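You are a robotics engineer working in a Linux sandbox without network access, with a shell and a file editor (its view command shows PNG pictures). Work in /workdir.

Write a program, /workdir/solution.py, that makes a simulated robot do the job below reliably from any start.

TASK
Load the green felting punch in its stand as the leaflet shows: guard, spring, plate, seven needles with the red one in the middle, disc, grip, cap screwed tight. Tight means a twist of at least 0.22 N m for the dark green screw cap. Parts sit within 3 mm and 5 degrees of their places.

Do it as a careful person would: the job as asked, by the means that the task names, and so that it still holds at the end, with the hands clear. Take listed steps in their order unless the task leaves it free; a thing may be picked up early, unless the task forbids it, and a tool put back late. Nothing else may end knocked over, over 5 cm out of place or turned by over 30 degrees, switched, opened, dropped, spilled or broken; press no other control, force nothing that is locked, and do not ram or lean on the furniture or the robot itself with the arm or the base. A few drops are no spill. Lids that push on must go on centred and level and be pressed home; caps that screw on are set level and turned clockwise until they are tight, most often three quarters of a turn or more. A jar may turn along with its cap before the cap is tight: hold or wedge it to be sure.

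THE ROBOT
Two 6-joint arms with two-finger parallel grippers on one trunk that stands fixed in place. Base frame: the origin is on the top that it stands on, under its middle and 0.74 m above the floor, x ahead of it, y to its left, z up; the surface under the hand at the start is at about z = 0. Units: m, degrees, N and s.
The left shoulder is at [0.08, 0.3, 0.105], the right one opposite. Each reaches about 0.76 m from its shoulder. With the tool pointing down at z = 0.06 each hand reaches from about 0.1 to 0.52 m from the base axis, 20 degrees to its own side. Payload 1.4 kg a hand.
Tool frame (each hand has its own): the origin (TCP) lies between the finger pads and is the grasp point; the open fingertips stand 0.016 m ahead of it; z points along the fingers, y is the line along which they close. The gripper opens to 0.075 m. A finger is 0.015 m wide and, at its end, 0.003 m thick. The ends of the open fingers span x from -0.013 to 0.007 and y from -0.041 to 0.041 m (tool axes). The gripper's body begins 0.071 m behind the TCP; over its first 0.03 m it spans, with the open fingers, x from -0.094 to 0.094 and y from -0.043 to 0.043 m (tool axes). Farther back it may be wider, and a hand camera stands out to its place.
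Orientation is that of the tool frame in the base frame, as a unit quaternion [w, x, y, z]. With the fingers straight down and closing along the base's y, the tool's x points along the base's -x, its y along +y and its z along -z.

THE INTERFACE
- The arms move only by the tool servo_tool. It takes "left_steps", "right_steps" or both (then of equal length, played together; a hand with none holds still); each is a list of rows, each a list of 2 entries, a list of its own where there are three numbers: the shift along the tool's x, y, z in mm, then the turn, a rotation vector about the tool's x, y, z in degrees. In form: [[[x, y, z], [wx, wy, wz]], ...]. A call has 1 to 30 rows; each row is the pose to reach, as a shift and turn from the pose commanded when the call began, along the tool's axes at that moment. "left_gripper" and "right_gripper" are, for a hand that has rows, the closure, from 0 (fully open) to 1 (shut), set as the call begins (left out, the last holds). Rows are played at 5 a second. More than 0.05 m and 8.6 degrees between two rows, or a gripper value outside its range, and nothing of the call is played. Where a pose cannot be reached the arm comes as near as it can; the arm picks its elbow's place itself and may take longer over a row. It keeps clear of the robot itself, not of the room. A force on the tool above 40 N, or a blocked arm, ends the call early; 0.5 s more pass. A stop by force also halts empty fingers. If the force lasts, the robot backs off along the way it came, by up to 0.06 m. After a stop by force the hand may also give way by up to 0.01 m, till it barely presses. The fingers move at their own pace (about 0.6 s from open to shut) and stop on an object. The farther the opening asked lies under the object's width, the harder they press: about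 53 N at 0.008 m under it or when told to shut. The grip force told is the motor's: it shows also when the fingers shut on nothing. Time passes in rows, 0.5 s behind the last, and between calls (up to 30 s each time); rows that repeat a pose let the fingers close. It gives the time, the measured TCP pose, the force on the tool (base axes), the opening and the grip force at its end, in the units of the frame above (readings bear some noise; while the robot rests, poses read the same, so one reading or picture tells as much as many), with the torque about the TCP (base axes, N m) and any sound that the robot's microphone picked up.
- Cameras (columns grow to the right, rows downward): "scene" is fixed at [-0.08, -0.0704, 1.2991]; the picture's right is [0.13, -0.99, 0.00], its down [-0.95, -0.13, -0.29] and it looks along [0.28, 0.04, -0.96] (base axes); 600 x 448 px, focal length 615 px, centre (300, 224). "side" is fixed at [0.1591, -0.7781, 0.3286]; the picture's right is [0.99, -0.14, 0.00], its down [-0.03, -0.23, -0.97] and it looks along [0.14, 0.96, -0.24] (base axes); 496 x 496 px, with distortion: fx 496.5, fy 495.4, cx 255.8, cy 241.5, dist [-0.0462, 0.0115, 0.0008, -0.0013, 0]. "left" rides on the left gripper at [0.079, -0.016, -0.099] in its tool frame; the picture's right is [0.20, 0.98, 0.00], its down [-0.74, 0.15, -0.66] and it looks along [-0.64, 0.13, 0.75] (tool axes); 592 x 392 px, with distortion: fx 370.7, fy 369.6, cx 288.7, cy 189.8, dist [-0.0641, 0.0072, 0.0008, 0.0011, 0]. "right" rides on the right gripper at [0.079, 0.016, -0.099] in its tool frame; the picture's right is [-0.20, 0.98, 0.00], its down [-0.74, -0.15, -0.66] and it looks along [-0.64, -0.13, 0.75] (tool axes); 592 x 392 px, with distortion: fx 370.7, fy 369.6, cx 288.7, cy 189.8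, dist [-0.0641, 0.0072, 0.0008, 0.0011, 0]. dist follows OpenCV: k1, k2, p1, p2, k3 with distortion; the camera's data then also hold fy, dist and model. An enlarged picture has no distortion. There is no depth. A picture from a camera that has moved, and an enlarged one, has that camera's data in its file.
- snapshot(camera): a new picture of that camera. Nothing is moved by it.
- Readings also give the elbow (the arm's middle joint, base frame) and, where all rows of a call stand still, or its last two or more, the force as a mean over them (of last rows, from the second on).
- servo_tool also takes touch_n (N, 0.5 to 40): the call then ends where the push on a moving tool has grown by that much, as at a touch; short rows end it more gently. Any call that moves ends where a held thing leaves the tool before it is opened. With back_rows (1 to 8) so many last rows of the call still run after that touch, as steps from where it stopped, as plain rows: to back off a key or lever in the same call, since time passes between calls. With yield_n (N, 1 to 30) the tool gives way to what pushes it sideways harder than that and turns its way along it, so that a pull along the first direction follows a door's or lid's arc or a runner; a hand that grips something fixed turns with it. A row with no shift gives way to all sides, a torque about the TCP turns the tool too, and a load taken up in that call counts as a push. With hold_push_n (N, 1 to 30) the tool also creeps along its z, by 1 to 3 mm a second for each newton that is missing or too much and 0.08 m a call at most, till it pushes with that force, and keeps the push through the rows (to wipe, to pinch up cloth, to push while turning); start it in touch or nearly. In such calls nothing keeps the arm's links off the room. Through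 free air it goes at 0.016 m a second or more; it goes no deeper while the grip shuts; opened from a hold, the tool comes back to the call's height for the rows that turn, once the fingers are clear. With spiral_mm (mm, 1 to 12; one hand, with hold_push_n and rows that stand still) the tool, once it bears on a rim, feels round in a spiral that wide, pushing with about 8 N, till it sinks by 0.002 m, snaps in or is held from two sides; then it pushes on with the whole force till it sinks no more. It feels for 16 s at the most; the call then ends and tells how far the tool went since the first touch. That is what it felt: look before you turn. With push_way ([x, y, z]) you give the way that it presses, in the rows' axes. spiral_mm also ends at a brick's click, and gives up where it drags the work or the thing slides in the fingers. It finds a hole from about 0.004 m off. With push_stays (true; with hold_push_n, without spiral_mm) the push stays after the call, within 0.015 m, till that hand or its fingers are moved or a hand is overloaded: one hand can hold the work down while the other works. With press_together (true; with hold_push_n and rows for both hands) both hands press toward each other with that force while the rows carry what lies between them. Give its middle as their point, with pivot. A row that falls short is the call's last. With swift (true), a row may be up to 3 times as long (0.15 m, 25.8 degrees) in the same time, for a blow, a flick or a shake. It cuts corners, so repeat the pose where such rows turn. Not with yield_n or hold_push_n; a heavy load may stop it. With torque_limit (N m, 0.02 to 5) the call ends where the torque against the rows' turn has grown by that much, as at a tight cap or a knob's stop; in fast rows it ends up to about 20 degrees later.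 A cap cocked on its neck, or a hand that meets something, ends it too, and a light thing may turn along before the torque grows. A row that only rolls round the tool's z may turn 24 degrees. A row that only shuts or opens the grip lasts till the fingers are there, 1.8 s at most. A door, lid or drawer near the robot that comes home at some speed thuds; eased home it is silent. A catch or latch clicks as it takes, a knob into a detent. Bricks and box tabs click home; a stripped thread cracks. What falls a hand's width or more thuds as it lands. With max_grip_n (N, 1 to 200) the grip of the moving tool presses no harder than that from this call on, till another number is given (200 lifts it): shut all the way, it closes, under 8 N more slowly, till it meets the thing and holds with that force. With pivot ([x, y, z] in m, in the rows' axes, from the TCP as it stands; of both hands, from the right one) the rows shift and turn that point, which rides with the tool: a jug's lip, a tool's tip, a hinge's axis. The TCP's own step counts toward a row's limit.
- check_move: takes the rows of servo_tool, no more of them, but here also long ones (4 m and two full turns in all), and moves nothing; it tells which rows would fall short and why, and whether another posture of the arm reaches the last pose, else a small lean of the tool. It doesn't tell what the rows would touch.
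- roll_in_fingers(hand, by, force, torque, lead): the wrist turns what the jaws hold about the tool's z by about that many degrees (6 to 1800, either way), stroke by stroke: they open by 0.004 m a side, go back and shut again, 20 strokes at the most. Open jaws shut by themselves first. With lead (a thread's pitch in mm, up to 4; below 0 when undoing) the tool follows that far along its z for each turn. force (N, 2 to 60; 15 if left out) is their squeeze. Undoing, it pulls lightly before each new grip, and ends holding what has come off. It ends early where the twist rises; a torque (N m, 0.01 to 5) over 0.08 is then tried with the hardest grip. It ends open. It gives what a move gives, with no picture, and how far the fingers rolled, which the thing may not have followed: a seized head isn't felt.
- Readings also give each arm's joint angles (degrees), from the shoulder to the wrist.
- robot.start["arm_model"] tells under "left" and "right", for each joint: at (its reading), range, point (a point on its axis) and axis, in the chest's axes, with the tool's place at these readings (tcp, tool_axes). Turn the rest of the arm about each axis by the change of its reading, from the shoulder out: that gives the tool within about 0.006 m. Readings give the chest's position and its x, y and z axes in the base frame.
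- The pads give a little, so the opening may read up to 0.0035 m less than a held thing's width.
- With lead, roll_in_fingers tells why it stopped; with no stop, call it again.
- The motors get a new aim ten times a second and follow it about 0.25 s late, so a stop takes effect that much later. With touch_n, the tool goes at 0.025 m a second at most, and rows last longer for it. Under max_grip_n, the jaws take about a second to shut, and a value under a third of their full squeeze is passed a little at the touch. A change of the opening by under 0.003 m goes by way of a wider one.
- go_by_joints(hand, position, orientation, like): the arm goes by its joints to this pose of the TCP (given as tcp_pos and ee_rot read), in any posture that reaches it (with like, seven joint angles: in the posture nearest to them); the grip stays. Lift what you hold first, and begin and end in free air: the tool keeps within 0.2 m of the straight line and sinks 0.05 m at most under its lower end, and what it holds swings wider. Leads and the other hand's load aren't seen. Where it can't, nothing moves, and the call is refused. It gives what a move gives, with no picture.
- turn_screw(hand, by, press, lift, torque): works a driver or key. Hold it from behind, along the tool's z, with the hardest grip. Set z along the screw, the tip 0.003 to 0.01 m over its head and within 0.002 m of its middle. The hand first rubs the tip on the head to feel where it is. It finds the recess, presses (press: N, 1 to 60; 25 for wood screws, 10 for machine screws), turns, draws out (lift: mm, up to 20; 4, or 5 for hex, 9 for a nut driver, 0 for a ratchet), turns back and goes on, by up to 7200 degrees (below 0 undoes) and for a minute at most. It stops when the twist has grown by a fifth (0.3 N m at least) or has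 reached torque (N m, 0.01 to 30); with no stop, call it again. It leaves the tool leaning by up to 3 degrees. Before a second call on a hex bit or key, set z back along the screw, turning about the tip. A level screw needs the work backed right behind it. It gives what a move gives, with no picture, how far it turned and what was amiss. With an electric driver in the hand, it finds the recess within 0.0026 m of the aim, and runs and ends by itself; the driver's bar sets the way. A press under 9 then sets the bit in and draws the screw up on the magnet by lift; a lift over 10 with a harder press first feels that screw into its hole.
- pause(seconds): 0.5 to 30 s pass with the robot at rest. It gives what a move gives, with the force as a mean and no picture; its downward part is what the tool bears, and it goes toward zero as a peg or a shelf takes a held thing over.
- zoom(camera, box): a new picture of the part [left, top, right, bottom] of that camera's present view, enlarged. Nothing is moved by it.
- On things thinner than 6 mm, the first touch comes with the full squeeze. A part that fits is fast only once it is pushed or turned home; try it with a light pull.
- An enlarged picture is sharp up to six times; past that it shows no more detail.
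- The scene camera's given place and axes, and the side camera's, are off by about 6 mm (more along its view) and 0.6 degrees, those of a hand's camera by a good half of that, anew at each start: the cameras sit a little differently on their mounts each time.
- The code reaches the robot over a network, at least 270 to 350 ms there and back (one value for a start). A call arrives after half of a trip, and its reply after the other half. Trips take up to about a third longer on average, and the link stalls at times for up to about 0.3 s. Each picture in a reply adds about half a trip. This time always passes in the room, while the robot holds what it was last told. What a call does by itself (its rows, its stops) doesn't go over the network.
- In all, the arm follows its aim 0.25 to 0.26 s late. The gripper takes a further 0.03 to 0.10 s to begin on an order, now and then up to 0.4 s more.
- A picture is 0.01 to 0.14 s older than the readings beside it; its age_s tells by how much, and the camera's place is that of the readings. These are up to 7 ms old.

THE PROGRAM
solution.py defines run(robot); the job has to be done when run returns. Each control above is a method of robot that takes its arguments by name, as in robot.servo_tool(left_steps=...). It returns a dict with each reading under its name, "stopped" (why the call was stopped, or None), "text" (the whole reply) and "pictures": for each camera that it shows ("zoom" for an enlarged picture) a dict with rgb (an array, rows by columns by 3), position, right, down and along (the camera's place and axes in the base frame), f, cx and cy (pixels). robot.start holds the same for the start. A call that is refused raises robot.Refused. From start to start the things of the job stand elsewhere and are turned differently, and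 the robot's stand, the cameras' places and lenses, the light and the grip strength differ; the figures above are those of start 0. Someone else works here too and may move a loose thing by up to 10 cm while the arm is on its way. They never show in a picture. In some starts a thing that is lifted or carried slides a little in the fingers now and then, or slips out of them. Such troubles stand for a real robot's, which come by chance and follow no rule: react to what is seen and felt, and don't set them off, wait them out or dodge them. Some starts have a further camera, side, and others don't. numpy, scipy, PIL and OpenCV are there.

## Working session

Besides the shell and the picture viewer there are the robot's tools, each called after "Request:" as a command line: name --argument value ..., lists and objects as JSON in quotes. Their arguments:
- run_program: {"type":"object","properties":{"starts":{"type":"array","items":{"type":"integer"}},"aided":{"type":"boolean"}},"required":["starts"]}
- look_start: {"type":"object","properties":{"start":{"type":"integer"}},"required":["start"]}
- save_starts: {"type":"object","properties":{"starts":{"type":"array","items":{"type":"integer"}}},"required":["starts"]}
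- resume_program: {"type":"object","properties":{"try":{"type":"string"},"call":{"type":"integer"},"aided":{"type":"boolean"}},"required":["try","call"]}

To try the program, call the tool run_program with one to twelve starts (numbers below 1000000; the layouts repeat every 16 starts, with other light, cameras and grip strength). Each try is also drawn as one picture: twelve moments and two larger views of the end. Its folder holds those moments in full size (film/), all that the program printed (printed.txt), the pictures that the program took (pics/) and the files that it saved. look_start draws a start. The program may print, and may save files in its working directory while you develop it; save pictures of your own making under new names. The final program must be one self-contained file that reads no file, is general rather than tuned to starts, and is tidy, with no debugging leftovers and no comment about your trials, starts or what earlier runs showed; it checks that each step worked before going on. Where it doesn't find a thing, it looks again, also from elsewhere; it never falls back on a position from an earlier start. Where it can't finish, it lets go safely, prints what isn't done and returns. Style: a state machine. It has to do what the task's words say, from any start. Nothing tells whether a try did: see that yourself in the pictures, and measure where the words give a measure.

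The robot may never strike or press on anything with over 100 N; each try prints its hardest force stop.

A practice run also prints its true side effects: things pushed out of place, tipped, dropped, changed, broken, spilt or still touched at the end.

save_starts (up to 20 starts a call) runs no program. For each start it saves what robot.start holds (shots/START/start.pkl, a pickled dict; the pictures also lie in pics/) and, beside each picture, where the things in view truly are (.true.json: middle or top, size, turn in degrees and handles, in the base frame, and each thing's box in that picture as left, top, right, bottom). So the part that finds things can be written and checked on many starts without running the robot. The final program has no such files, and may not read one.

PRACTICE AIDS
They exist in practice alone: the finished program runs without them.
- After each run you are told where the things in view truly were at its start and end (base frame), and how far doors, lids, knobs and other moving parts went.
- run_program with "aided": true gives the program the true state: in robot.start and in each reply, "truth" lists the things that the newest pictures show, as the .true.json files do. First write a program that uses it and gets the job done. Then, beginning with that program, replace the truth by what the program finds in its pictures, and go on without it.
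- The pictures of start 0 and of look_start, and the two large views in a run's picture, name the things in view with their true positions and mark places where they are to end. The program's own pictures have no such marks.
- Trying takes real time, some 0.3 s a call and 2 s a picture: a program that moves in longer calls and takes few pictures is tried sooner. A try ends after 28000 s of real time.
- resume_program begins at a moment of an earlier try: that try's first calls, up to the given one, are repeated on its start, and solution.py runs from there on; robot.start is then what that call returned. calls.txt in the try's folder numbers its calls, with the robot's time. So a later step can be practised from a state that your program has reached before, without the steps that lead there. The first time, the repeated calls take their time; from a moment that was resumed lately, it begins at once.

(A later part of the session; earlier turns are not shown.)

```bash
cd /workdir && cat src/arm.py src/dev.py mk.sh exp/e9.py
```

```text
class Arm:
    """One arm: its readings, the command that its motors hold, and what is known of its errors."""

    PLAY = np.array([0.13, 0.02, 0.02, 0.02, 0.10, 0.12])
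    LAG = np.array([[0.33, 0.95, 1.05, 0.8, 0.6, 0.56], [0.33, 0.72, 0.65, 0.7, 0.6, 0.56]])
    KICK = np.array([[0.45, 1.3, 1.1, 1.1, 0.7, 0.7], [0.45, 1.0, 0.8, 1.0, 0.7, 0.7]])
    ERROR_SPREAD = np.array([2.5, 2.5, 2.5, 2.5, 2.5, 4.0, 18.0, 18.0, 6.0, 0.3])

    def __init__(self, side, start):
        self.side = side
        self.kin = Kinematics(start["arm_model"][side], np.round(start["chest position"], 3))
        self.q = np.array(start[f"{side}_joint angles"])[Kinematics.JOINTS]
        self.slack = np.zeros(6)
        self.read(start)
        self.command = self.q.copy()
        self.lag, self.kick = self.LAG.copy(), self.KICK.copy()
        self.errors = np.zeros(len(self.ERROR_SPREAD))
        self.sightings = []
        self.told_mount = inv(self.kin.forward(self.q)) @ camera_pose(start["pictures"][side])
        self.mount = self.told_mount
        self.load = np.zeros((0, 4))
        outward = np.sign(self.kin.base[1])
        self.rest = self.kin.inverse(pose(hand_axes(outward * 35, 30), [270, outward * 445, 250]))

    def read(self, reply):
        """Take in what the motors tell; the links follow them with some play."""
        w, x, y, z = reply[f"{self.side}_ee_rot"]
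        axes = Rotation.from_quat([x, y, z, w]).as_matrix()
        q = self.kin.inverse(pose(axes, np.array(reply[f"{self.side}_tcp_pos"]) * 1000))
        self.q, self.slack = q, np.clip(self.slack - (q - self.q), -self.PLAY, self.PLAY)
        self.opening = reply[f"{self.side}_gripper_width"] * 1000
        self.force = np.array(reply[f"{self.side}_wrist_force"])
        self.moment = np.array(reply[f"{self.side}_moment"])

    def offsets(self, q, errors=None):
        """True minus told joint angles: fixed offsets, and a shoulder that sags as it leans out."""
        errors = self.errors if errors is None else errors
        return errors[:6] + np.array([0, errors[9] * q[1] / 30, 0, 0, 0, 0])

    def tool(self, q=None, errors=None):
        """The true tool pose for told joint angles."""
        q = self.q + self.slack if q is None else q
        errors = self.errors if errors is None else errors
        return shifted(self.kin.forward(q + self.offsets(q, errors)), errors[6:9])

    def solve(self, T):
        """The told joint angles for a true tool pose."""
        q = self.kin.inverse(shifted(T, -self.errors[6:9]))
        return q - self.offsets(q - self.offsets(q))

    def jacobian(self, point):
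        """Motion of a point (mm) and turn of the tool (degrees) per degree of each joint."""
        J = self.kin.jacobian(self.q + self.offsets(self.q), point - self.errors[6:9])
        return np.vstack([np.radians(J[:3]), J[3:]])

    def strain(self, q):
        """How much each joint's friction grows with the load on it."""
        return np.array([1, max(1 + 0.018 * q[1], 0.35), 1, 1, 1, 1])

    def rows(self, commands):
        steps = [inv(self.kin.forward(self.command)) @ self.kin.forward(q) for q in commands]
        return [[T[:3, 3].tolist(), np.degrees(rotvec(T[:3, :3])).tolist()] for T in steps]

    def learn(self, seen, known, height, doubt=0.0, spin=1e3):
        """Refine the arm's errors: the hand's camera has seen a thing whose pose is known within doubt mm."""
        tool = self.tool()
        seen, known = seen @ upright(UP * height), known @ upright(UP * height)
        ray = unit(seen[:3, 3] - (tool @ self.mount)[:3, 3])
        spread = 0.2 * np.eye(3) + 0.8 * np.outer(ray, ray) + doubt**2 * np.diag([1, 1, 0])
        weights = np.linalg.inv(np.linalg.cholesky(spread)), 1 / np.radians([0.8, 0.8, spin])
        self.sightings.append((self.q + self.slack, inv(tool) @ seen, known, *weights))
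        self.errors = least_squares(self.misfit, self.errors, x_scale=self.ERROR_SPREAD, max_nfev=8).x

    def misfit(self, errors):
        terms = [errors / self.ERROR_SPREAD]
        for q, in_hand, known, shift_weight, turn_weight in self.sightings:
            T = self.tool(q, errors) @ in_hand
            miss = np.r_[shift_weight @ (T - known)[:3, 3], turn_weight * rotvec(T[:3, :3] @ known[:3, :3].T)]
            terms.append(miss / (1 + miss**2 / 9) ** 0.25)
        return np.concatenate(terms)

    def hand(self, T, opening=None):
        """Balls (x, y, z, radius) that fill the hand and its load."""
        fingers = FINGER + [0, (self.opening if opening is None else opening) / 2, 0, 0]
        balls = np.vstack([PALM, fingers, fingers * [1, -1, 1, 1], self.load])
        return np.c_[apply(T, balls[:, :3]), balls[:, 3]]

    def limbs(self, q):
        """Balls that fill the arm from its foot to its wrist."""
        links = self.kin.links(q + self.offsets(q))
        return np.array([[*apply(links[k], self.kin.points[k] + at) + self.errors[6:9], radius]
                         for k, at, radius in LIMBS])


FINGER = np.array([(3, 1.5, 14, 2.5), (-4, 1.5, 14, 2.5), (2, 2.5, 4, 4), (-7, 2.5, 4, 4), (-17, 2.5, -2, 4),
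                   (1, 4, -10, 5), (-12, 4, -12, 5), (-26, 4, -14, 5), (-2, 8, -30, 8), (-20, 8, -30, 8),
                   (-38, 7, -32, 8), (-5, 10, -55, 11), (-30, 10, -55, 11), (-55, 9, -55, 11)])
PALM = np.array([(85, 0, -105, 30), (45, 0, -113, 17), (10, 0, -117, 13), (-44, 0, -120, 32), (-44, 0, -165, 32),
                 *((x, y, -82, 18) for x in (-10, -44, -78) for y in (-28, 0, 28)), (-82, 0, -105, 18)])
LIMBS = [(0, (0, 0, -40), 39), (0, (10, 0, 15), 44), *((1, (0, 0, z), 40) for z in (0, 50, 100, 150, 200)),
         (2, (0, 0, 0), 55), *((2, (x, 0, 60), 38) for x in (20, 70, 120, 170)), (3, (0, 0, 0), 48),
         (4, (0, 0, 60), 42)]
UPPER_LIMBS = 8


class Block:
    """An obstacle: an upright prism whose plan is a rectangle (half sides) grown by a radius."""

    def __init__(self, T, half, radius, height):
        self.back, self.half, self.radius, self.height = inv(T), np.array(half), radius, height

    def clearance(self, balls):
        p = apply(self.back, balls[:, :3])
        outside = np.abs(p[:, :2]) - self.half
        beside = np.linalg.norm(np.maximum(outside, 0), axis=1) + np.minimum(outside.max(1), 0) - self.radius
        above = p[:, 2] - self.height
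        distance = np.hypot(np.maximum(beside, 0), np.maximum(above, 0)) + np.minimum(np.maximum(beside, above), 0)
        return (distance - balls[:, 3]).min()


def gap(balls, others):
    return (cdist(balls[:, :3], others[:, :3]) - balls[:, 3:] - others[:, 3]).min()


class Trouble(Exception):
    """A step did not go as planned."""


class Rig:
    """Moves the arms against their joints' friction, round obstacles, and takes pictures."""

    SUBSETS = [list(c) for n in range(1, 7) for c in itertools.combinations(range(6), n)]
    SCATTER = 0.08
    KICK_GAIN = 0.35

    def __init__(self, robot):
        self.robot = robot
        self.lenses = robot.start["pictures"]
        self.arms = [Arm(side, robot.start) for side in ("left", "right")]

    def other(self, arm):
        return self.arms[arm is self.arms[0]]

    def play(self, arm, commands, **options):
        """Play joint commands, one a row. Returns why the call was stopped, if it was."""
        rows = []
        for before, q in zip([arm.command, *commands], commands):
            distance, angle = apart(arm.kin.forward(before), arm.kin.forward(q))
            rows += list(np.linspace(before, q, int(max(distance / 45, angle / 8)) + 2)[1:])
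        for first in range(0, len(rows), 30):
            part = rows[first:first + 30]
            reply = self.robot.servo_tool(**{f"{arm.side}_steps": arm.rows(part)}, **options)
            arm.command = part[-1]
            for each in self.arms:
                each.read(reply)
            if reply["stopped"] or "out of reach" in reply["text"]:
                note("STOP", [l for l in reply["text"].split("\n") if not l.startswith(("left_", "right_", "chest", "time", "left j", "right j"))])  #dev
                arm.command = arm.q
                self.take_hold(arm)
                return reply["stopped"] or "out of reach"
        return None

    def take_hold(self, arm):
        """Set the command to the reading: rows count from it, and it is lost after a stop and drifts with use."""
        q, told = arm.q, arm.kin.forward(arm.q)
        x, y, z, w = Rotation.from_matrix(told[:3, :3]).as_quat()
        with contextlib.suppress(self.robot.Refused):
            arm.read(self.robot.go_by_joints(hand=arm.side, position=(told[:3, 3] / 1000).tolist(),
                                             orientation=[w, x, y, z]))
            arm.command = q

    def follow(self, arm, path, wait=1, free=True, **options):
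        """Lead the joints along a path, each commanded as far ahead as friction holds it back."""
        before, path = arm.q, np.array(path)
        way, mark, commands = np.zeros(6), arm.q + arm.slack, []
        for q in path:
            turned = np.abs(q - mark) > 0.03
            way, mark = np.where(turned, np.sign(q - mark), way), np.where(turned, q, mark)
            lead = np.where(way > 0, arm.lag[1], arm.lag[0]) * arm.strain(q) + arm.PLAY
            commands.append(q + np.where(way == 0, -arm.slack, way * lead))
        stopped = self.play(arm, commands + commands[-1:] * wait, **options)
        record("follow", side=arm.side, before=before, path=path, way=way, command=arm.command, q=arm.q, slack=arm.slack, free=free, stopped=stopped, wait=wait)  #dev
        if stopped and free:
            raise Trouble(f"the {arm.side} arm was stopped: {stopped}")
        cell = (way > 0).astype(int), np.arange(6)
        behind = np.clip(way * (arm.command - arm.q) / arm.strain(arm.q), 0.4 * arm.LAG[cell], 1.7 * arm.LAG[cell])
        arm.lag[cell] += 0.25 * (behind - arm.lag[cell]) * (way * (arm.q - before) > 0.6) * free
        return stopped

    def line(self, arm, goal, pace=12.0, **options):
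        """Move the tool straight to a pose, by pace mm a row at most."""
        start = arm.tool()
        distance, angle = apart(start, goal)
        count = int(max(distance / pace, angle / 5)) + 1
        step = np.r_[(goal - start)[:3, 3], rotvec(goal[:3, :3] @ start[:3, :3].T)]
        shares = np.r_[0.3, np.arange(1, count), count - 0.3, count] / count if count > 1 else [1.0]
        path = [arm.solve(moved(start, step * share, start[:3, 3])) for share in shares]
        if min(arm.kin.margin(q) for q in path) < 1:
            raise Trouble(f"a pose is beyond the {arm.side} arm's reach")
        return self.follow(arm, path, **options)

    def nudge(self, arm, step):
        """Turn joints by small angles; a steady push would stick and then jump, so the least get a short kick."""
        before, way = arm.q, np.sign(step)
        cell = (way > 0).astype(int), np.arange(6)
        travel = way * (step + arm.slack + way * arm.PLAY)
        kicked = (way != 0) & (travel < 0.7)
        push = before + way * (travel + arm.lag[cell] * arm.strain(before))
        kick = before + way * (travel / self.KICK_GAIN + arm.kick[cell] * arm.strain(before))
        if stopped := self.play(arm, [np.where(kicked, kick, push), np.where(kicked, before, push)]):
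            raise Trouble(f"the {arm.side} arm was stopped: {stopped}")
        gone = way * (arm.q - before)
        record("pulse", side=arm.side, amp=kick - before, kicked=kicked, travel=travel, gone=gone, d=arm.q - before)  #dev
        change = np.where(gone < 0.03, 0.25, np.clip(0.3 * (travel - gone) / self.KICK_GAIN, -0.3, 0.3))
        arm.kick[cell] = np.clip(arm.kick[cell] + change * kicked, 0.3 * arm.KICK[cell], 1.8 * arm.KICK[cell])

    def trim(self, arm, goal, point, within=0.4, tries=7):
        """Close in on a pose with as few joints as will do, as each that moves adds its own scatter."""
        weights = np.array([1, 1, 0.2, 0.35, 0.35, 0.05])
        for _ in range(tries):
            now = arm.tool()
            turn = np.degrees(rotvec(goal[:3, :3] @ now[:3, :3].T))
            miss = np.r_[apply(goal, point) - apply(now, point), turn] * weights
            if np.linalg.norm(miss[:2]) < within and np.linalg.norm(miss[2:]) < max(within / 2, 0.45):
                break
            J, options = arm.jacobian(apply(now, point)) * weights[:, None], []
            for joints in self.SUBSETS:
                A = J[:, joints]
                angles = np.linalg.solve(A.T @ A + 0.002 * np.diag((A**2).sum(0)), A.T @ miss)
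                scatter = np.hypot(self.SCATTER, 0.15 * np.minimum(np.abs(angles), 1))
                options.append((((A @ angles - miss) ** 2).sum() + ((A * scatter) ** 2).sum(), angles @ np.eye(6)[joints]))
            step = min(options, key=lambda option: option[0])[1]
            note("   trim", miss / weights, step)  #dev
            self.nudge(arm, step)

    def room(self, arm, q, blocks, opening=None, other=None):
        """Free space round an arm in a posture, less the wider berth that the robot gives itself."""
        hand, limbs = arm.hand(arm.tool(q), opening), arm.limbs(q)
        moving = np.vstack([hand, limbs[3:]])
        other = self.bulk(self.other(arm)) if other is None else other
        return min(gap(hand, limbs[:UPPER_LIMBS]) - 8, gap(moving, other) - 15, 10 * (arm.kin.margin(q) - 2.5),
                   *(block.clearance(moving) for block in blocks))

    def bulk(self, arm, q=None):
        q = arm.q if q is None else q
        return np.vstack([arm.hand(arm.tool(q)), arm.limbs(q)])

    def legs(self, arm, stations):
        """Rows that ease from posture to posture."""
        path = []
        for a, b in zip(stations, stations[1:]):
            poses = [arm.kin.forward(q) for q in np.linspace(a, b, 5)]
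            distance, angle = np.sum([apart(A, B) for A, B in zip(poses, poses[1:])], 0)
            count = int(max(distance / 36, angle / 6.5)) + 1
            path += [a + (b - a) * share for share in np.r_[np.arange(count) + 0.5, count] / count if distance > 0.5]
        return path

    def allowed(self, arm, path):
        """Whether the robot finds every posture of a path in reach and clear of itself."""
        picked = path[::-(len(path) // 30 + 1)][::-1]
        try:
            return "short" not in self.robot.check_move(**{f"{arm.side}_steps": arm.rows(picked)})["text"]
        except self.robot.Refused:
            return False

    def route(self, arm, goal, blocks):
        """A clear path to a posture: straight in joint space, or with the shoulder drawn back on the way."""
        start, other = arm.q + arm.slack, self.bulk(self.other(arm))
        ends = [(arm.tool(q)[:3, 3], self.room(arm, q, blocks, other=other)) for q in (start, goal)]

        def clear(q):
            point = arm.tool(q)[:3, 3]
            wanted = min(15, *(room - 2 + 0.1 * np.linalg.norm(point - end) for end, room in ends))
            return self.room(arm, q, blocks, other=other) >= wanted

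        def detours(q):
            tucked = np.r_[q[0], arm.rest[1:]]
            lifted = [q - [0, lift, 0, 0, 0, 0] for lift in (8, 18, 30)]
            over = arm.solve(raised(arm.tool(q), 70))
            return [[], [over], *([p] for p in lifted), [tucked], [over, tucked], [lifted[1], tucked]]

        plans = [[start, *out, *back[::-1], goal] for out in detours(start) for back in detours(goal)]
        for plan in sorted(plans, key=lambda plan: np.abs(np.diff(plan, axis=0)).max(1).sum() + 3 * len(plan)):
            path = self.legs(arm, plan)
            between = [(a + b) / 2 for a, b in zip(path, path[1:])]
            if all(map(clear, path + between)) and (not path or self.allowed(arm, path)):
                return path
        return None

    def try_travel(self, arm, goal, blocks):
        """Go to a posture if there is a way; the other arm makes room if it has to."""
        path, other = self.route(arm, goal, blocks), self.other(arm)
        if path is None and (aside := self.route(other, other.rest, blocks)):
            self.follow(other, aside)
            path = self.route(arm, goal, blocks)
        if path:
            self.follow(arm, path, wait=2)
            self.take_hold(arm)
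        return path is not None

    def travel(self, arm, goal, blocks):
        if not self.try_travel(arm, goal, blocks):
            raise Trouble(f"the {arm.side} arm has no clear way")

    def grip(self, arm, opening, force=200.0):
        """Set the jaws to an opening (mm), squeezing no harder than a force."""
        closure = float(np.clip(1 - opening / 75, 0, 1))
        self.play(arm, [arm.q] * 2, **{f"{arm.side}_gripper": closure}, max_grip_n=force)

    def zoom(self, camera, T, point, radius):
        """An enlarged picture that shows a ball round a point, for a camera that stands at T."""
        lens = self.lenses[camera]
        size = np.array(lens["rgb"].shape[1::-1])
        p = apply(inv(T), point)
        half = size / 2 * np.clip(2 * lens["f"] * radius / p[2] / size.min(), 1 / 6, 1)
        middle = np.clip([lens["cx"], lens["cy"]] + lens["f"] * p[:2] / p[2], half, size - half)
        box = [int(round(edge)) for edge in (*(middle - half), *(middle + half))]
        return View(self.robot.zoom(camera=camera, box=box)["pictures"]["zoom"])

    def look(self, arm, point, radius):
        """A hand camera's view of a point, placed where the camera truly is."""
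        view = self.zoom(arm.side, arm.tool() @ arm.mount, point, radius)
        view.T = arm.tool() @ arm.mount
        return view

    def vantage(self, arm, targets, cost, blocks, other, berth=18.0, extent=30.0):
        """The posture of least cost(bearing, elevation, distance) whose camera has a free view of some points."""
        options, target = [], np.mean(targets, 0)
        for toward, elevation, swerve, lean in itertools.product(
                range(-150, 151, 10), range(12, 75, 8), (-30, -15, 0, 15, 30), range(-8, 61, 8)):
            ray = np.r_[np.cos(np.radians([toward, toward - 90])) * np.cos(np.radians(elevation)),
                        -np.sin(np.radians(elevation))]
            axes = hand_axes(toward + swerve, lean)
            x, y, z = ray @ axes @ arm.mount[:3, :3]
            if abs(x) < 0.5 * z and abs(y) < 0.3 * z:
                options += [(cost(toward, elevation, distance) + 0.5 * abs(x), ray, axes, distance)
                            for distance in (150, 180, 215, 250, 290, 340)]
        best = 6.0, None
        for _, ray, axes, distance in sorted(options, key=lambda option: option[0]):
            q = arm.solve(pose(axes, target - ray * distance - axes @ arm.mount[:3, 3]))
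            if arm.kin.margin(q) > 5 and all(self.sees(arm, q, point, extent, other) for point in targets):
                room = self.room(arm, q, blocks, other=other)
                if room > berth:
                    return q
                best = (room + 2, q) if room > best[0] else best
        if best[1] is None:
            raise Trouble(f"the {arm.side} camera has no place to look from")
        note("tight vantage", *best)  #dev
        return best[1]

    def sees(self, arm, q, target, extent, other):
        """Whether a target is well within a hand camera's picture, hidden neither by its fingers nor by the other arm."""
        T = arm.tool(q)
        x, y, z = apply(inv(T @ arm.mount), target)
        sight = np.linspace([*(T @ arm.mount)[:3, 3], 0], [*target, extent], 24)[5:]
        far = other[np.linalg.norm(other[:, :3] - target, axis=1) > 70]
        return abs(x) < 0.6 * z and abs(y) < 0.35 * z and gap(sight, np.vstack([arm.hand(T)[3:], far])) > 0


import os, pickle, time, json
np.set_printoptions(precision=2, suppress=True, linewidth=190)
DEV = dict(calls=[], records=[], n=0, time=0, truth={}, log=None, dir='dbg')
def note(*a):
    if DEV['log'] is None: DEV['log'] = open('notes.txt', 'w')
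    print(f"[{DEV['n']}]", *[round(float(x), 2) if isinstance(x, (float, np.floating)) else x for x in a], file=DEV['log'], flush=True)
def record(kind, **k): DEV['records'].append(dict(k, kind=kind, n=DEV['n']))
def show(tag, views, items=(), others=()):
    os.makedirs(DEV['dir'], exist_ok=True); ims = []
    record('show', tag=tag, views=[v.T for v in views], poses=[T for _, T in items])
    for view in views:
        im = np.ascontiguousarray(view.rgb[:, :, ::-1]).copy()
        for k, (sh, T) in enumerate(items):
            p, t = visible_outline(view, sh, T, [o for o in list(items) + list(others) if o[0] is not sh])
            for u in view.project(apply(T, p)): cv2.circle(im, tuple(np.round(u * 16).astype(int)), 10, [(255, 0, 255), (0, 255, 255), (255, 128, 0)][k % 3], -1, cv2.LINE_AA, 4)
        ims.append(im[::-1, ::-1] if view.T[2, 1] > 0 else im)
    h = max(i.shape[0] for i in ims)
    cv2.imwrite(f"{DEV['dir']}/{DEV['n']:04d}_{tag.replace(' ', '_')}.jpg", np.hstack([np.pad(i, ((0, h - i.shape[0]), (0, 0), (0, 0))) for i in ims]), [cv2.IMWRITE_JPEG_QUALITY, 92])
NAMES = dict(barrel='green punch barrel', rack='beech needle rack', leaflet='punch leaflet', guard='clear guard tube', spring='guard spring', plate='white needle plate', disc='black pressure disc', grip='orange grip ring', cap='dark green screw cap')
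def true_place(part, job):
    for t in DEV.get('last', {}).get('truth', []):
        if t['name'] == NAMES['barrel']: DEV['off'] = job.places['barrel'][:3, 3] - np.array(t['centre']) * [1000, 1000, 0]
    tr = DEV.get('last', {}).get('truth', []); c = (job.goal(0) if job.part else job.places['barrel'])[:3, 3] - DEV.get('off', 0)
    ts = [t for t in tr if t['name'] == NAMES.get(part.name) or (part.shape is NEEDLE and 'needle' in t['name'] and t['name'] not in NAMES.values() and np.linalg.norm(np.array(t['centre'][:2]) * 1000 - c[:2]) < 5)]
    return ' '.join(f"TRUE {np.round(np.array(t['centre'][:2]) * 1000 - c[:2])} t{t.get('tilt')} z{t.get('foot_top_z')}" for t in ts)
RESUME, STOP = None, None
def _plain(o): return {k: v for k, v in o.__dict__.items() if k not in ('rig', 'arm', 'kin', 'robot', 'arms')}
def checkpoint(job):
    note('STATE', job.state, job.part.name if job.part else '', 't', DEV['time'])
    os.makedirs('state', exist_ok=True)
    pickle.dump(dict(job=_plain(job), arm=job.arm and job.arm.side, arms=[_plain(a) for a in job.rig.arms], n=DEV['n']), open(f"state/{DEV['n']}.pkl", 'wb'))
    return STOP and STOP(job)
def resumed(job, robot):
    if RESUME:
        d = pickle.load(open(f'/workdir/runs/{RESUME[0]}/state/{RESUME[1]}.pkl', 'rb')); job.__dict__.update(d['job']); DEV['n'] = d['n']
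        for a, x in zip(job.rig.arms, d['arms']):
            a.__dict__.update(x)
            if a.side == d['arm']: job.arm = a
    return job
class Recorder:
    def __init__(s, robot):
        s.r, s.start, s.Refused = robot, robot.start, robot.Refused
        if RESUME: s.start = pickle.load(open(f'/workdir/runs/{RESUME[0]}/calls.pkl', 'rb'))
        s.file = open('calls.pkl', 'wb'); pickle.dump(s.start, s.file)
    def __getattr__(s, name):
        def call(**k):
            try: r = getattr(s.r, name)(**k)
            except s.Refused as e:
                pickle.dump((name, k, str(e)), s.file); note('REFUSED', name, e); raise
            DEV['n'] += 1; DEV['time'] = r.get('time', DEV['time']); DEV['last'] = r
            for l in r.get('text', '').split('\n'):
                if 'sound' in l or 'heard' in l: note('SOUND', l)
            keep = dict(r, pictures={c: dict(p, rgb=cv2.imencode('.png', p['rgb'])[1]) for c, p in r.get('pictures', {}).items()})
            keep['n'] = DEV['n']; pickle.dump((name, k, keep), s.file); s.file.flush()
            return r
        return call
_run = run
def run(robot):
    t = time.time()
    try: _run(Recorder(robot))
    finally:
        pickle.dump(DEV['records'], open('records.pkl', 'wb')); note('real', time.time() - t, 'cpu', time.process_time())
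#!/bin/bash
cat src/kin.py src/vis.py src/shapes.py src/arm.py src/scene.py src/job.py "$@" src/dev.py > solution.py && python3 -m py_compile solution.py

import os
_st = int(os.getcwd().split('start')[-1]) if 'start' in os.getcwd() else 0
EXP = [dict(force=20, step=3, rows=2, tight=0.5, opt={}), dict(force=12, step=4, rows=3, tight=0.9, opt={}), dict(force=20, step=3, rows=30, tight=0.5, opt=dict(torque_limit=0.3)),
       dict(force=40, step=2, rows=2, tight=0.7, opt={}), dict(force=30, step=2, rows=30, tight=0.6, opt=dict(torque_limit=0.4)), dict(force=25, step=3, rows=1, tight=0.4, opt={})][_st % 6]
```

```bash
cd /workdir && sed -n 283,412p src/job.py
```

```text
            raise Trouble(f"the fingers do not get down beside the {part.name}")
        rig.trim(arm, grasp, FINGERTIP[0], within=0.7 if shape is NEEDLE else 1.0)
        note("at grasp", (inv(grasp) @ arm.tool())[:3, 3])  #dev
        self.held = inv(arm.tool()) @ T
        self.held[1, 3] = 0
        self.origin = arm.tool() if part.name in self.places or shape is NEEDLE else self.origin
        rig.grip(arm, 0, force=25)
        note("gripped", arm.opening)  #dev
        if abs(arm.opening - part.width + 1) > 3:
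            raise Trouble(f"the jaws have not closed on the {part.name}")
        arm.load = balls_round(shape, self.held)
        self.places.pop(part.name, None)
        rig.line(arm, drawn_up(arm.tool(), lift), pace=5 if shape is NEEDLE else 10)

    def pick(self):
        """Take a loose part from the table."""
        rig, part = self.rig, self.part
        shape, known = part.shape, self.places[part.name]
        way = self.approach(part, apply(known, [0, 0, shape.high]), CRUISE, self.blocks(part.name))
        arm = self.arm
        view = rig.look(arm, apply(known, [0, 0, shape.high / 2]), 45)
        jaws = [(Jaws(arm.opening), arm.tool())]
        spins = np.arange(12) * part.period / 12 if part.period else (0,)
        T, support = find(view, shape, known, jaws, tilt=0.5, spin=0.01 + part.period, span=20, spins=spins, keep=5)
        note("seen", part.name, (T - known)[:3, 3], tilt_of(T), support); show("see " + part.name, [view], [(shape, T)], jaws)  #dev
        if support < 0.45:
            raise Trouble(f"the {part.name} is not where it was")
        if support > 0.55 and shape is not SPRING:
            in_hand = inv(arm.tool()) @ T
            arm.learn(T, pose(levelled(T), known[:3, 3]), shape.high, doubt=3.0)
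            T = arm.tool() @ in_hand
            foot = T[:3, 3]
        else:
            foot = standing(view, T, shape.high)[:3, 3]
        self.take(part, pose(levelled(T), foot), way, CRUISE)
        return "carry" if way[1:] in SLANTS else "set_down"

    def set_down(self):
        """Stand the held part on a free spot, from where it can be taken in a better way."""
        rig, arm, part, blocks, options = self.rig, self.arm, self.part, self.blocks("table"), []
        axes = (self.origin @ self.held)[:3, :3]
        for x, y, turn in itertools.product(range(150, 331, 20), range(-260, 261, 20), range(-90, 91, 15)):
            if 180 < np.linalg.norm([x, y] - arm.kin.base) < 330:
                T = upright([x, y, 2], turn) @ pose(axes, [0, 0, 0]) @ inv(self.held)
                space = min(block.clearance(np.array([[x, y, 0, part.shape.radius]])) for block in blocks)
                if space > 20 and arm.kin.margin(arm.solve(raised(T, CRUISE))) > 5:
                    room = rig.room(arm, arm.solve(T), blocks, part.width + 12)
                    options.append((min(room, space / 2, 20) - abs(turn) / 30, T, [x, y, 0]))
        if not options:
            raise Trouble(f"there is no free spot for the {part.name}")
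        _, T, spot = max(options, key=lambda option: option[0])
        rig.travel(arm, arm.solve(raised(T, CRUISE)), self.blocks())
        rig.line(arm, T, pace=5, free=False)
        self.let_go(CRUISE + part.shape.high)
        self.places[part.name] = upright(spot)
        return "pick"

    def let_go(self, height):
        """Open the jaws and lift the fingertips to a height."""
        rig, arm = self.rig, self.arm
        rig.grip(arm, self.part.width + 8)
        arm.load = arm.load[:0]
        rig.line(arm, drawn_up(arm.tool(), height - apply(arm.tool(), FINGERTIP)[:, 2].min()), pace=8)

    def rack_view(self, arm, point, radius, slots):
        """A view of the rack, and the rack's pose in it."""
        view = self.rig.look(arm, point, radius)
        shape = Group([(RACK, np.eye(4)), *((NEEDLE, upright(SLOTS[k])) for k in slots)])
        jaws = [(Jaws(arm.opening), arm.tool())]
        T, support = find(view, shape, self.places["rack"], jaws, tilt=0.02, spin=3, span=12, depths=(-5, 0, 5), spins=(-2, 0, 2))
        note("rack", arm.side, (T - self.places["rack"])[:3, 3], apart(T, self.places["rack"])[1], tilt_of(T), support); show("rack", [view], [(shape, T)], jaws)  #dev
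        if support < 0.4:
            raise Trouble("the rack is not where it was")
        return view, T

    def read_rack(self):
        """See which slots of the rack hold a needle, and which of these is red."""
        rig, rack = self.rig, self.places["rack"]
        target, across = apply(rack, [0, 0, 65]), bearing(rack[:2, 0])
        arm = min(rig.arms, key=lambda arm: np.linalg.norm(target[:2] - arm.kin.base))
        other = rig.other(arm)
        rig.travel(other, other.rest, self.blocks())
        rig.grip(arm, 14)
        q = rig.vantage(arm, apply(rack, SLOTS + UP * NEEDLE.high),
                        lambda b, e, d: abs(wrap(b - across, 180)) / 20 + abs(e - 40) / 10 + abs(d - 215) / 40,
                        self.blocks(), rig.bulk(other), extent=12)
        rig.travel(arm, q, self.blocks())
        view, T = self.rack_view(arm, target, 90, range(len(SLOTS)))
        self.places["rack"], self.needles = upright(T[:3, 3] * [1, 1, 0], bearing(T[:2, 0])), {}
        for k, slot in enumerate(SLOTS):
            needle, (support,) = find_needle([view], T @ upright(slot), 40, 75, span=3, swing=5)
            red, green, _ = np.median(needle_colours(view, needle, np.arange(PAINT + 2, 75)), 0)
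            note(" slot", k, support, red, green, _, apply(inv(T) @ needle, [0, 0, 70]) - slot)  #dev
            if support > 0.3:
                self.needles[k] = green < 0.55 * red
        return "draw"

    def draw(self):
        """Draw a needle out of the rack."""
        part, rack = self.part, self.places["rack"]
        slots = [k for k, red in self.needles.items() if red == (part.hole == 0)]
        if not slots:
            raise Trouble(f"the rack does not hold the {part.name}")
        slot, lift = slots[0], 88
        top = apply(rack, SLOTS[slot] + UP * NEEDLE.high)
        way = self.approach(part, top, lift, self.blocks("rack"), bearing(rack[:2, 0]))
        view, rack = self.rack_view(self.arm, top - UP * 35, 55, self.needles)
        T, (support,) = find_needle([view], rack @ upright(SLOTS[slot]), 40, 75, span=3, swing=5)
        note("needle", slot, apply(inv(rack) @ T, [0, 0, 70]) - SLOTS[slot], tilt_of(T), support); show("see needle", [view], [(NEEDLE, T)], [(RACK, rack)])  #dev
        if support < 0.3:
            raise Trouble(f"the {part.name} is not in its slot")
        del self.needles[slot]
        self.take(part, upright(apply(T, [0, 0, 45]) - UP * 45), way, lift)
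        return "carry"

    def goal(self, height):
        """The pose of the present part at a height over its place."""
        aside = apply(self.fitted["plate"], HOLES[self.part.hole]) * [1, 1, 0] if self.part.hole else 0
        return self.places["barrel"] @ upright(aside + UP * height, self.turn)

    def watch(self, target, postures):
        """The posture in which the other hand's camera sees a target from the side, clear of the working arm."""
        rig, arm = self.rig, self.arm
        other, bulk = rig.other(arm), np.vstack([rig.bulk(arm, q) for q in postures])
        own = bearing(target - (arm.tool(postures[0]) @ arm.mount)[:3, 3])
        if other.opening < 70:
            rig.grip(other, 75)
        sight = target - (other.tool() @ other.mount)[:3, 3]
        if (abs(wrap(bearing(sight) - own, 180)) > 55 and np.linalg.norm(sight) < 240
                and rig.sees(other, other.q, target, 28, bulk) and rig.room(other, other.q, (), other=bulk) > 5):
```

```bash
cd /workdir && cat src/kin.py src/shapes.py
```

```text
import collections
import contextlib
import functools
import itertools
from dataclasses import dataclass

import cv2
import numpy as np
from scipy.optimize import least_squares
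from scipy.spatial.distance import cdist
from scipy.spatial.transform import Rotation

UP = np.array([0.0, 0.0, 1.0])


def unit(v):
    v = np.asarray(v, float)
    return v / np.linalg.norm(v, axis=-1, keepdims=True)


def rot(vector):
    return Rotation.from_rotvec(vector).as_matrix()


def rotvec(matrix):
    return Rotation.from_matrix(matrix).as_rotvec()


def pose(axes, origin):
    T = np.eye(4)
    T[:3, :3], T[:3, 3] = axes, origin
    return T


def inv(T):
    return pose(T[:3, :3].T, -T[:3, :3].T @ T[:3, 3])


def apply(T, points):
    return np.asarray(points, float) @ T[:3, :3].T + T[:3, 3]


def shifted(T, shift):
    return pose(T[:3, :3], T[:3, 3] + shift)


def raised(T, height):
    return shifted(T, UP * height)


def upright(point, yaw=0.0):
    return pose(rot(UP * np.radians(yaw)), point)


def bearing(vector):
    return np.degrees(np.arctan2(vector[1], vector[0]))


def wrap(angle, period=360.0):
    return (angle + period / 2) % period - period / 2


def tilt_of(T):
    return np.degrees(np.arccos(np.clip(T[2, 2], -1, 1)))


def levelled(T):
    """The axes of a pose after the shortest turn that stands it upright."""
    return Rotation.align_vectors([UP], [T[:3, 2]])[0].as_matrix() @ T[:3, :3]


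def apart(A, B):
    """Distance (mm) and angle (degrees) between two poses."""
    return np.linalg.norm(A[:3, 3] - B[:3, 3]), np.degrees(np.linalg.norm(rotvec(A[:3, :3].T @ B[:3, :3])))


def camera_pose(picture):
    axes = np.array([picture["right"], picture["down"], picture["along"]]).T
    return pose(Rotation.from_matrix(axes).as_matrix(), np.array(picture["position"]) * 1000)


class Kinematics:
    """Forward and inverse kinematics of one arm (mm, degrees), built from the arm model."""

    JOINTS = [0, 1, 3, 4, 5, 6]
    STRAIGHT = np.array([0.0, 0.0, 90.0, 0.0, 90.0, 0.0])
    STRETCHED = 32.0

    def __init__(self, model, chest):
        self.range = np.array(model["range"])[self.JOINTS]
        self.range[2, 0] = self.STRETCHED
        self.zero = np.array(model["at"])[self.JOINTS]
        self.points = (np.array(model["point"])[self.JOINTS] + chest) * 1000
        self.axes = unit(np.array(model["axis"])[self.JOINTS])
        axes = Rotation.from_matrix(np.array(model["tool_axes"]).T).as_matrix()
        self.tool = pose(axes, (np.array(model["tcp"]) + chest) * 1000)
        links = self.links(self.STRAIGHT)
        self.points = np.array([apply(T, p) for T, p in zip(links, self.points)])
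        self.axes = np.round([T[:3, :3] @ a for T, a in zip(links, self.axes)])
        self.tool = links[-1] @ self.tool
        self.tool[:3, :3] = np.round(self.tool[:3, :3])
        self.zero = self.STRAIGHT
        self.base = self.points[0, :2].copy()
        self.points[:, 1] = self.tool[1, 3] = self.base[1]
        self.points[2, 0] = self.points[1, 0]
        self.points[5, 2] = self.points[4, 2] = self.points[3, 2]

    def links(self, q):
        T, out = np.eye(4), []
        turns = rot(self.axes * np.radians(np.asarray(q) - self.zero)[:, None])
        for R, p in zip(turns, self.points):
            T = T @ pose(R, p - R @ p)
            out.append(T)
        return out

    def forward(self, q):
        return self.links(q)[-1] @ self.tool

    def jacobian(self, q, point=None):
        """Motion of a point (mm) and turn of the tool (radians) per radian of each joint."""
        links = self.links(q)
        point = (links[-1] @ self.tool)[:3, 3] if point is None else point
        axes = np.array([T[:3, :3] @ a for T, a in zip(links, self.axes)])
        points = np.array([apply(T, p) for T, p in zip(links, self.points)])
        return np.vstack([np.cross(axes, point - points).T, axes.T])

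    def inverse(self, T):
        """Joint angles for a tool pose; beyond the arm's length they lie outside the range."""
        shoulder, elbow, wrist, palm = self.points[1:5]
        whole = T @ inv(self.tool)
        centre = apply(whole, palm)
        swing = np.arctan2(centre[1] - self.base[1], centre[0] - self.base[0])
        R = rot(UP * -swing) @ whole[:3, :3]
        pitch = np.arctan2(-R[2, 0], R[0, 0])
        yaw = np.arcsin(np.clip(R[1, 0], -1, 1))
        roll = np.arctan2(-R[1, 2], R[1, 1])
        last = palm[0] - wrist[0]
        out = np.linalg.norm(centre[:2] - self.base) - (shoulder[0] - self.base[0]) - last * np.cos(pitch)
        rise = centre[2] - shoulder[2] + last * np.sin(pitch)
        upper, fore = np.linalg.norm(elbow - shoulder), np.linalg.norm(wrist - elbow)
        cosine = np.clip((out**2 + rise**2 - upper**2 - fore**2) / (2 * upper * fore), -1, 1)
        bend = np.arccos(cosine)
        lean = np.arctan2(out, rise) - np.arctan2(fore * np.sin(bend), upper + fore * cosine)
        fold = bend - np.arctan2(wrist[0] - elbow[0], wrist[2] - elbow[2])
        angles = np.degrees([swing, lean, fold, pitch - lean - fold, yaw, roll])
        return self.zero + angles * self.axes.sum(axis=1)

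    def margin(self, q):
        """Degrees left to the nearest joint stop."""
        return float(np.minimum(q - self.range[:, 0], self.range[:, 1] - q).min())


@functools.cache
def hand_axes(heading, lean):
    """Tool axes with level jaws: the fingers lean from straight down toward a compass heading."""
    return rot(UP * np.radians(heading)) @ rot([0, np.pi - np.radians(lean), 0])


def hexagon(across_flats, height):
    corners = circle(across_flats / np.sqrt(3), height, 6)[0]
    return [line(corners[i - 1], corners[i], 10) for i in range(6)]


def coil(turns):
    heights = np.interp(turns, [0, 1, 5, 6], [0.6, 1.8, 22.2, 23.4])
    return np.c_[15.7 * np.cos(2 * np.pi * turns), 15.7 * np.sin(2 * np.pi * turns), heights]


HOLES = np.vstack([[0, 0, 20.0], circle(9.0, 20.0, 6)[0]])
TURNS = np.linspace(0, 6, 200)

BARREL = Turned(
    [(15, 48), (23, 48), (23, 60), (20.5, 60), (20.5, 89), (19.4, 92), (18.3, 92), (17.5, 91), (17.5, 51), (15, 51)],
    [circle(19.4, 92), circle(18.3, 92), circle(17.5, 91), *(circle(20.3, z, 48) for z in (89, 86, 83)),
     *hexagon(46, 60)],
    [((20.5, 60), (20.5, 80), 14)])
GUARD = Turned(
    [(13.2, 0), (14, 0), (15, 1.4), (15, 32), (17, 32), (17, 35), (13.2, 35)],
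    [circle(17, 35), circle(13.2, 35), circle(17, 32), circle(13.2, 32), circle(15, 1.4)],
    [((15, 2), (15, 32), 22)])
SPRING = Wire(coil(TURNS), unit(coil(TURNS + 0.001) - coil(TURNS - 0.001)), 0.55)
PLATE = Turned(
    [(0, 0), (15.6, 0), (17.1, 1.5), (17.1, 12), (19.6, 12), (19.6, 25), (17.5, 25), (16.8, 24), (16.8, 20), (0, 20)],
    [circle(19.6, 25), circle(17.5, 25), circle(19.6, 12), circle(17.1, 1.5), *(circle(2.6, 20, 16, h) for h in HOLES)],
    [((19.6, 12), (19.6, 25), 10), ((17.1, 2), (17.1, 12), 8)])
DISC = Turned(
    [(0, 0), (15.4, 0), (16.4, 1), (16.4, 13), (15.4, 14), (0, 14)],
    [circle(15.4, 14), circle(16.4, 13), circle(16.4, 1)],
    [((16.4, 1), (16.4, 13), 10)])
GRIP = Turned(
    [(20.9, 1), (21.9, 0), (24.4, 0), (25.2, 1), (25.2, 19), (24.4, 20), (21.9, 20), (20.9, 19)],
    [circle(24.4, 20), circle(21.9, 20), circle(20.9, 19), circle(25.2, 1), circle(20.9, 1)],
    [((25.2, 1), (25.2, 19), 12)])
RIBS = [line(*apply(upright([0, 0, 0], turn + aside), [(radius, 0, 3), (radius, 0, 35.5)]), 5)
        for turn in np.arange(16) * 22.5 for radius, aside in ((24.5, -2.25), (25.2, 0), (24.5, 2.25))]
CAP = Domed(24.5, 43.7, 6.7, [circle(24.3, 0, 120), *RIBS], [((24.5, 2), (24.5, 36), 12)])
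STAND = Box((35.4, 43.8), 48, 56)
STAND_FOOT = Box((39.6, 61.8), 0, 8)
RACK = Box((14.1, 108.1), 6, 46)
RACK_FOOT = Box((24.2, 111.9), 0, 6)
SLOTS = np.array([(0.0, y, 8.0) for y in range(-90, 91, 30)])
HEAD = circle(0.8, 78, 8)[0]
PAINT = 59.0


def needle_radius(height):
    return np.interp(height, [36.6, 44.7, PAINT - 0.1, PAINT], [0.55, 0.9, 0.9, 1.02])


NEEDLE = Wire(*line((0, 0, 0), (0, 0, 79), 40), needle_radius(np.linspace(1, 78, 40)))


def trace_needle(view, T, heights, span, swing):
    """The plane through the camera that holds the needle seen near T, and how clearly it shows.

    Its stretch between the heights is sought span mm aside at the upper end, turned by up to swing degrees.
    """
    step = 0.1
    axis = apply(T, np.outer(heights, UP))
    side = unit(np.cross(T[:3, 2], axis[-1] - view.eye))
    slopes = np.outer(np.tan(np.radians(np.arange(-swing, swing + 0.1, 0.2))), heights[-1] - heights)
    half = int((span + slopes.max() + 2) / step)
    pixels = view.project(axis[:, None] + side * step * np.arange(-half, half + 1)[:, None])
    strip = view.sample(pixels)
    slope = np.sqrt((np.gradient(strip, step, axis=1) ** 2).mean(2)) * view.shows(pixels)
    edge = slope / (slope + 25)
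    ridge = np.array([np.sqrt(np.roll(row, k) * np.roll(row, -k))
                      for row, k in zip(edge, np.round(needle_radius(heights) / step).astype(int))])
    trials = slopes[:, None] + np.arange(-span, span + step / 2, step)[:, None]
    cells = np.arange(len(heights)), half + np.round(trials / step).astype(int)
    painted = np.clip(warmth(strip), 0, 0.6) * (heights > PAINT)[:, None]
    best = np.unravel_index((ridge + painted)[cells].sum(2).argmax(), trials.shape[:2])
    ends = (axis + side * trials[best][:, None])[[0, -1]] - view.eye
    return unit(np.cross(*ends)), float(ridge[cells][best].mean())


def needle_colours(view, T, heights):
    """The colours along the side of a needle that faces the camera."""
    near = unit(apply(inv(T), view.eye) * [1, 1, 0])
    return view.sample(view.project(apply(T, np.outer(heights, UP) + near)))


def find_needle(views, T, low, high, span=5.0, swing=12.0):
    """The pose of a needle near T whose stretch from low to high is in sight, and its support in each view."""
    planes, support = zip(*(trace_needle(view, T, np.arange(low, high), span, swing) for view in views))
    planes, ends = np.array(planes), apply(T, [[0, 0, 0], [0, 0, high]])
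    for end in ends:
        aside = [plane @ (view.eye - end) for plane, view in zip(planes, views)]
        end += T[:3, :2] @ np.linalg.lstsq(planes @ T[:3, :2], aside, rcond=0.1)[0]
    T = pose(rot(np.cross(T[:3, 2], unit(ends[1] - ends[0]))) @ T[:3, :3], ends[0])
    heights = np.arange(PAINT - 22, high + 2, 0.25)
    paint = np.mean([np.clip(warmth(needle_colours(view, T, heights)), 0, 0.6) for view in views], 0)
    rise = np.correlate(paint, np.r_[-np.ones(12), 0, np.ones(12)] / 12, "valid")
    if rise.max() < 0.2:
        return T, [0.0] * len(views)
    return T @ upright(UP * (heights[12 + rise.argmax()] - PAINT)), list(support)
```

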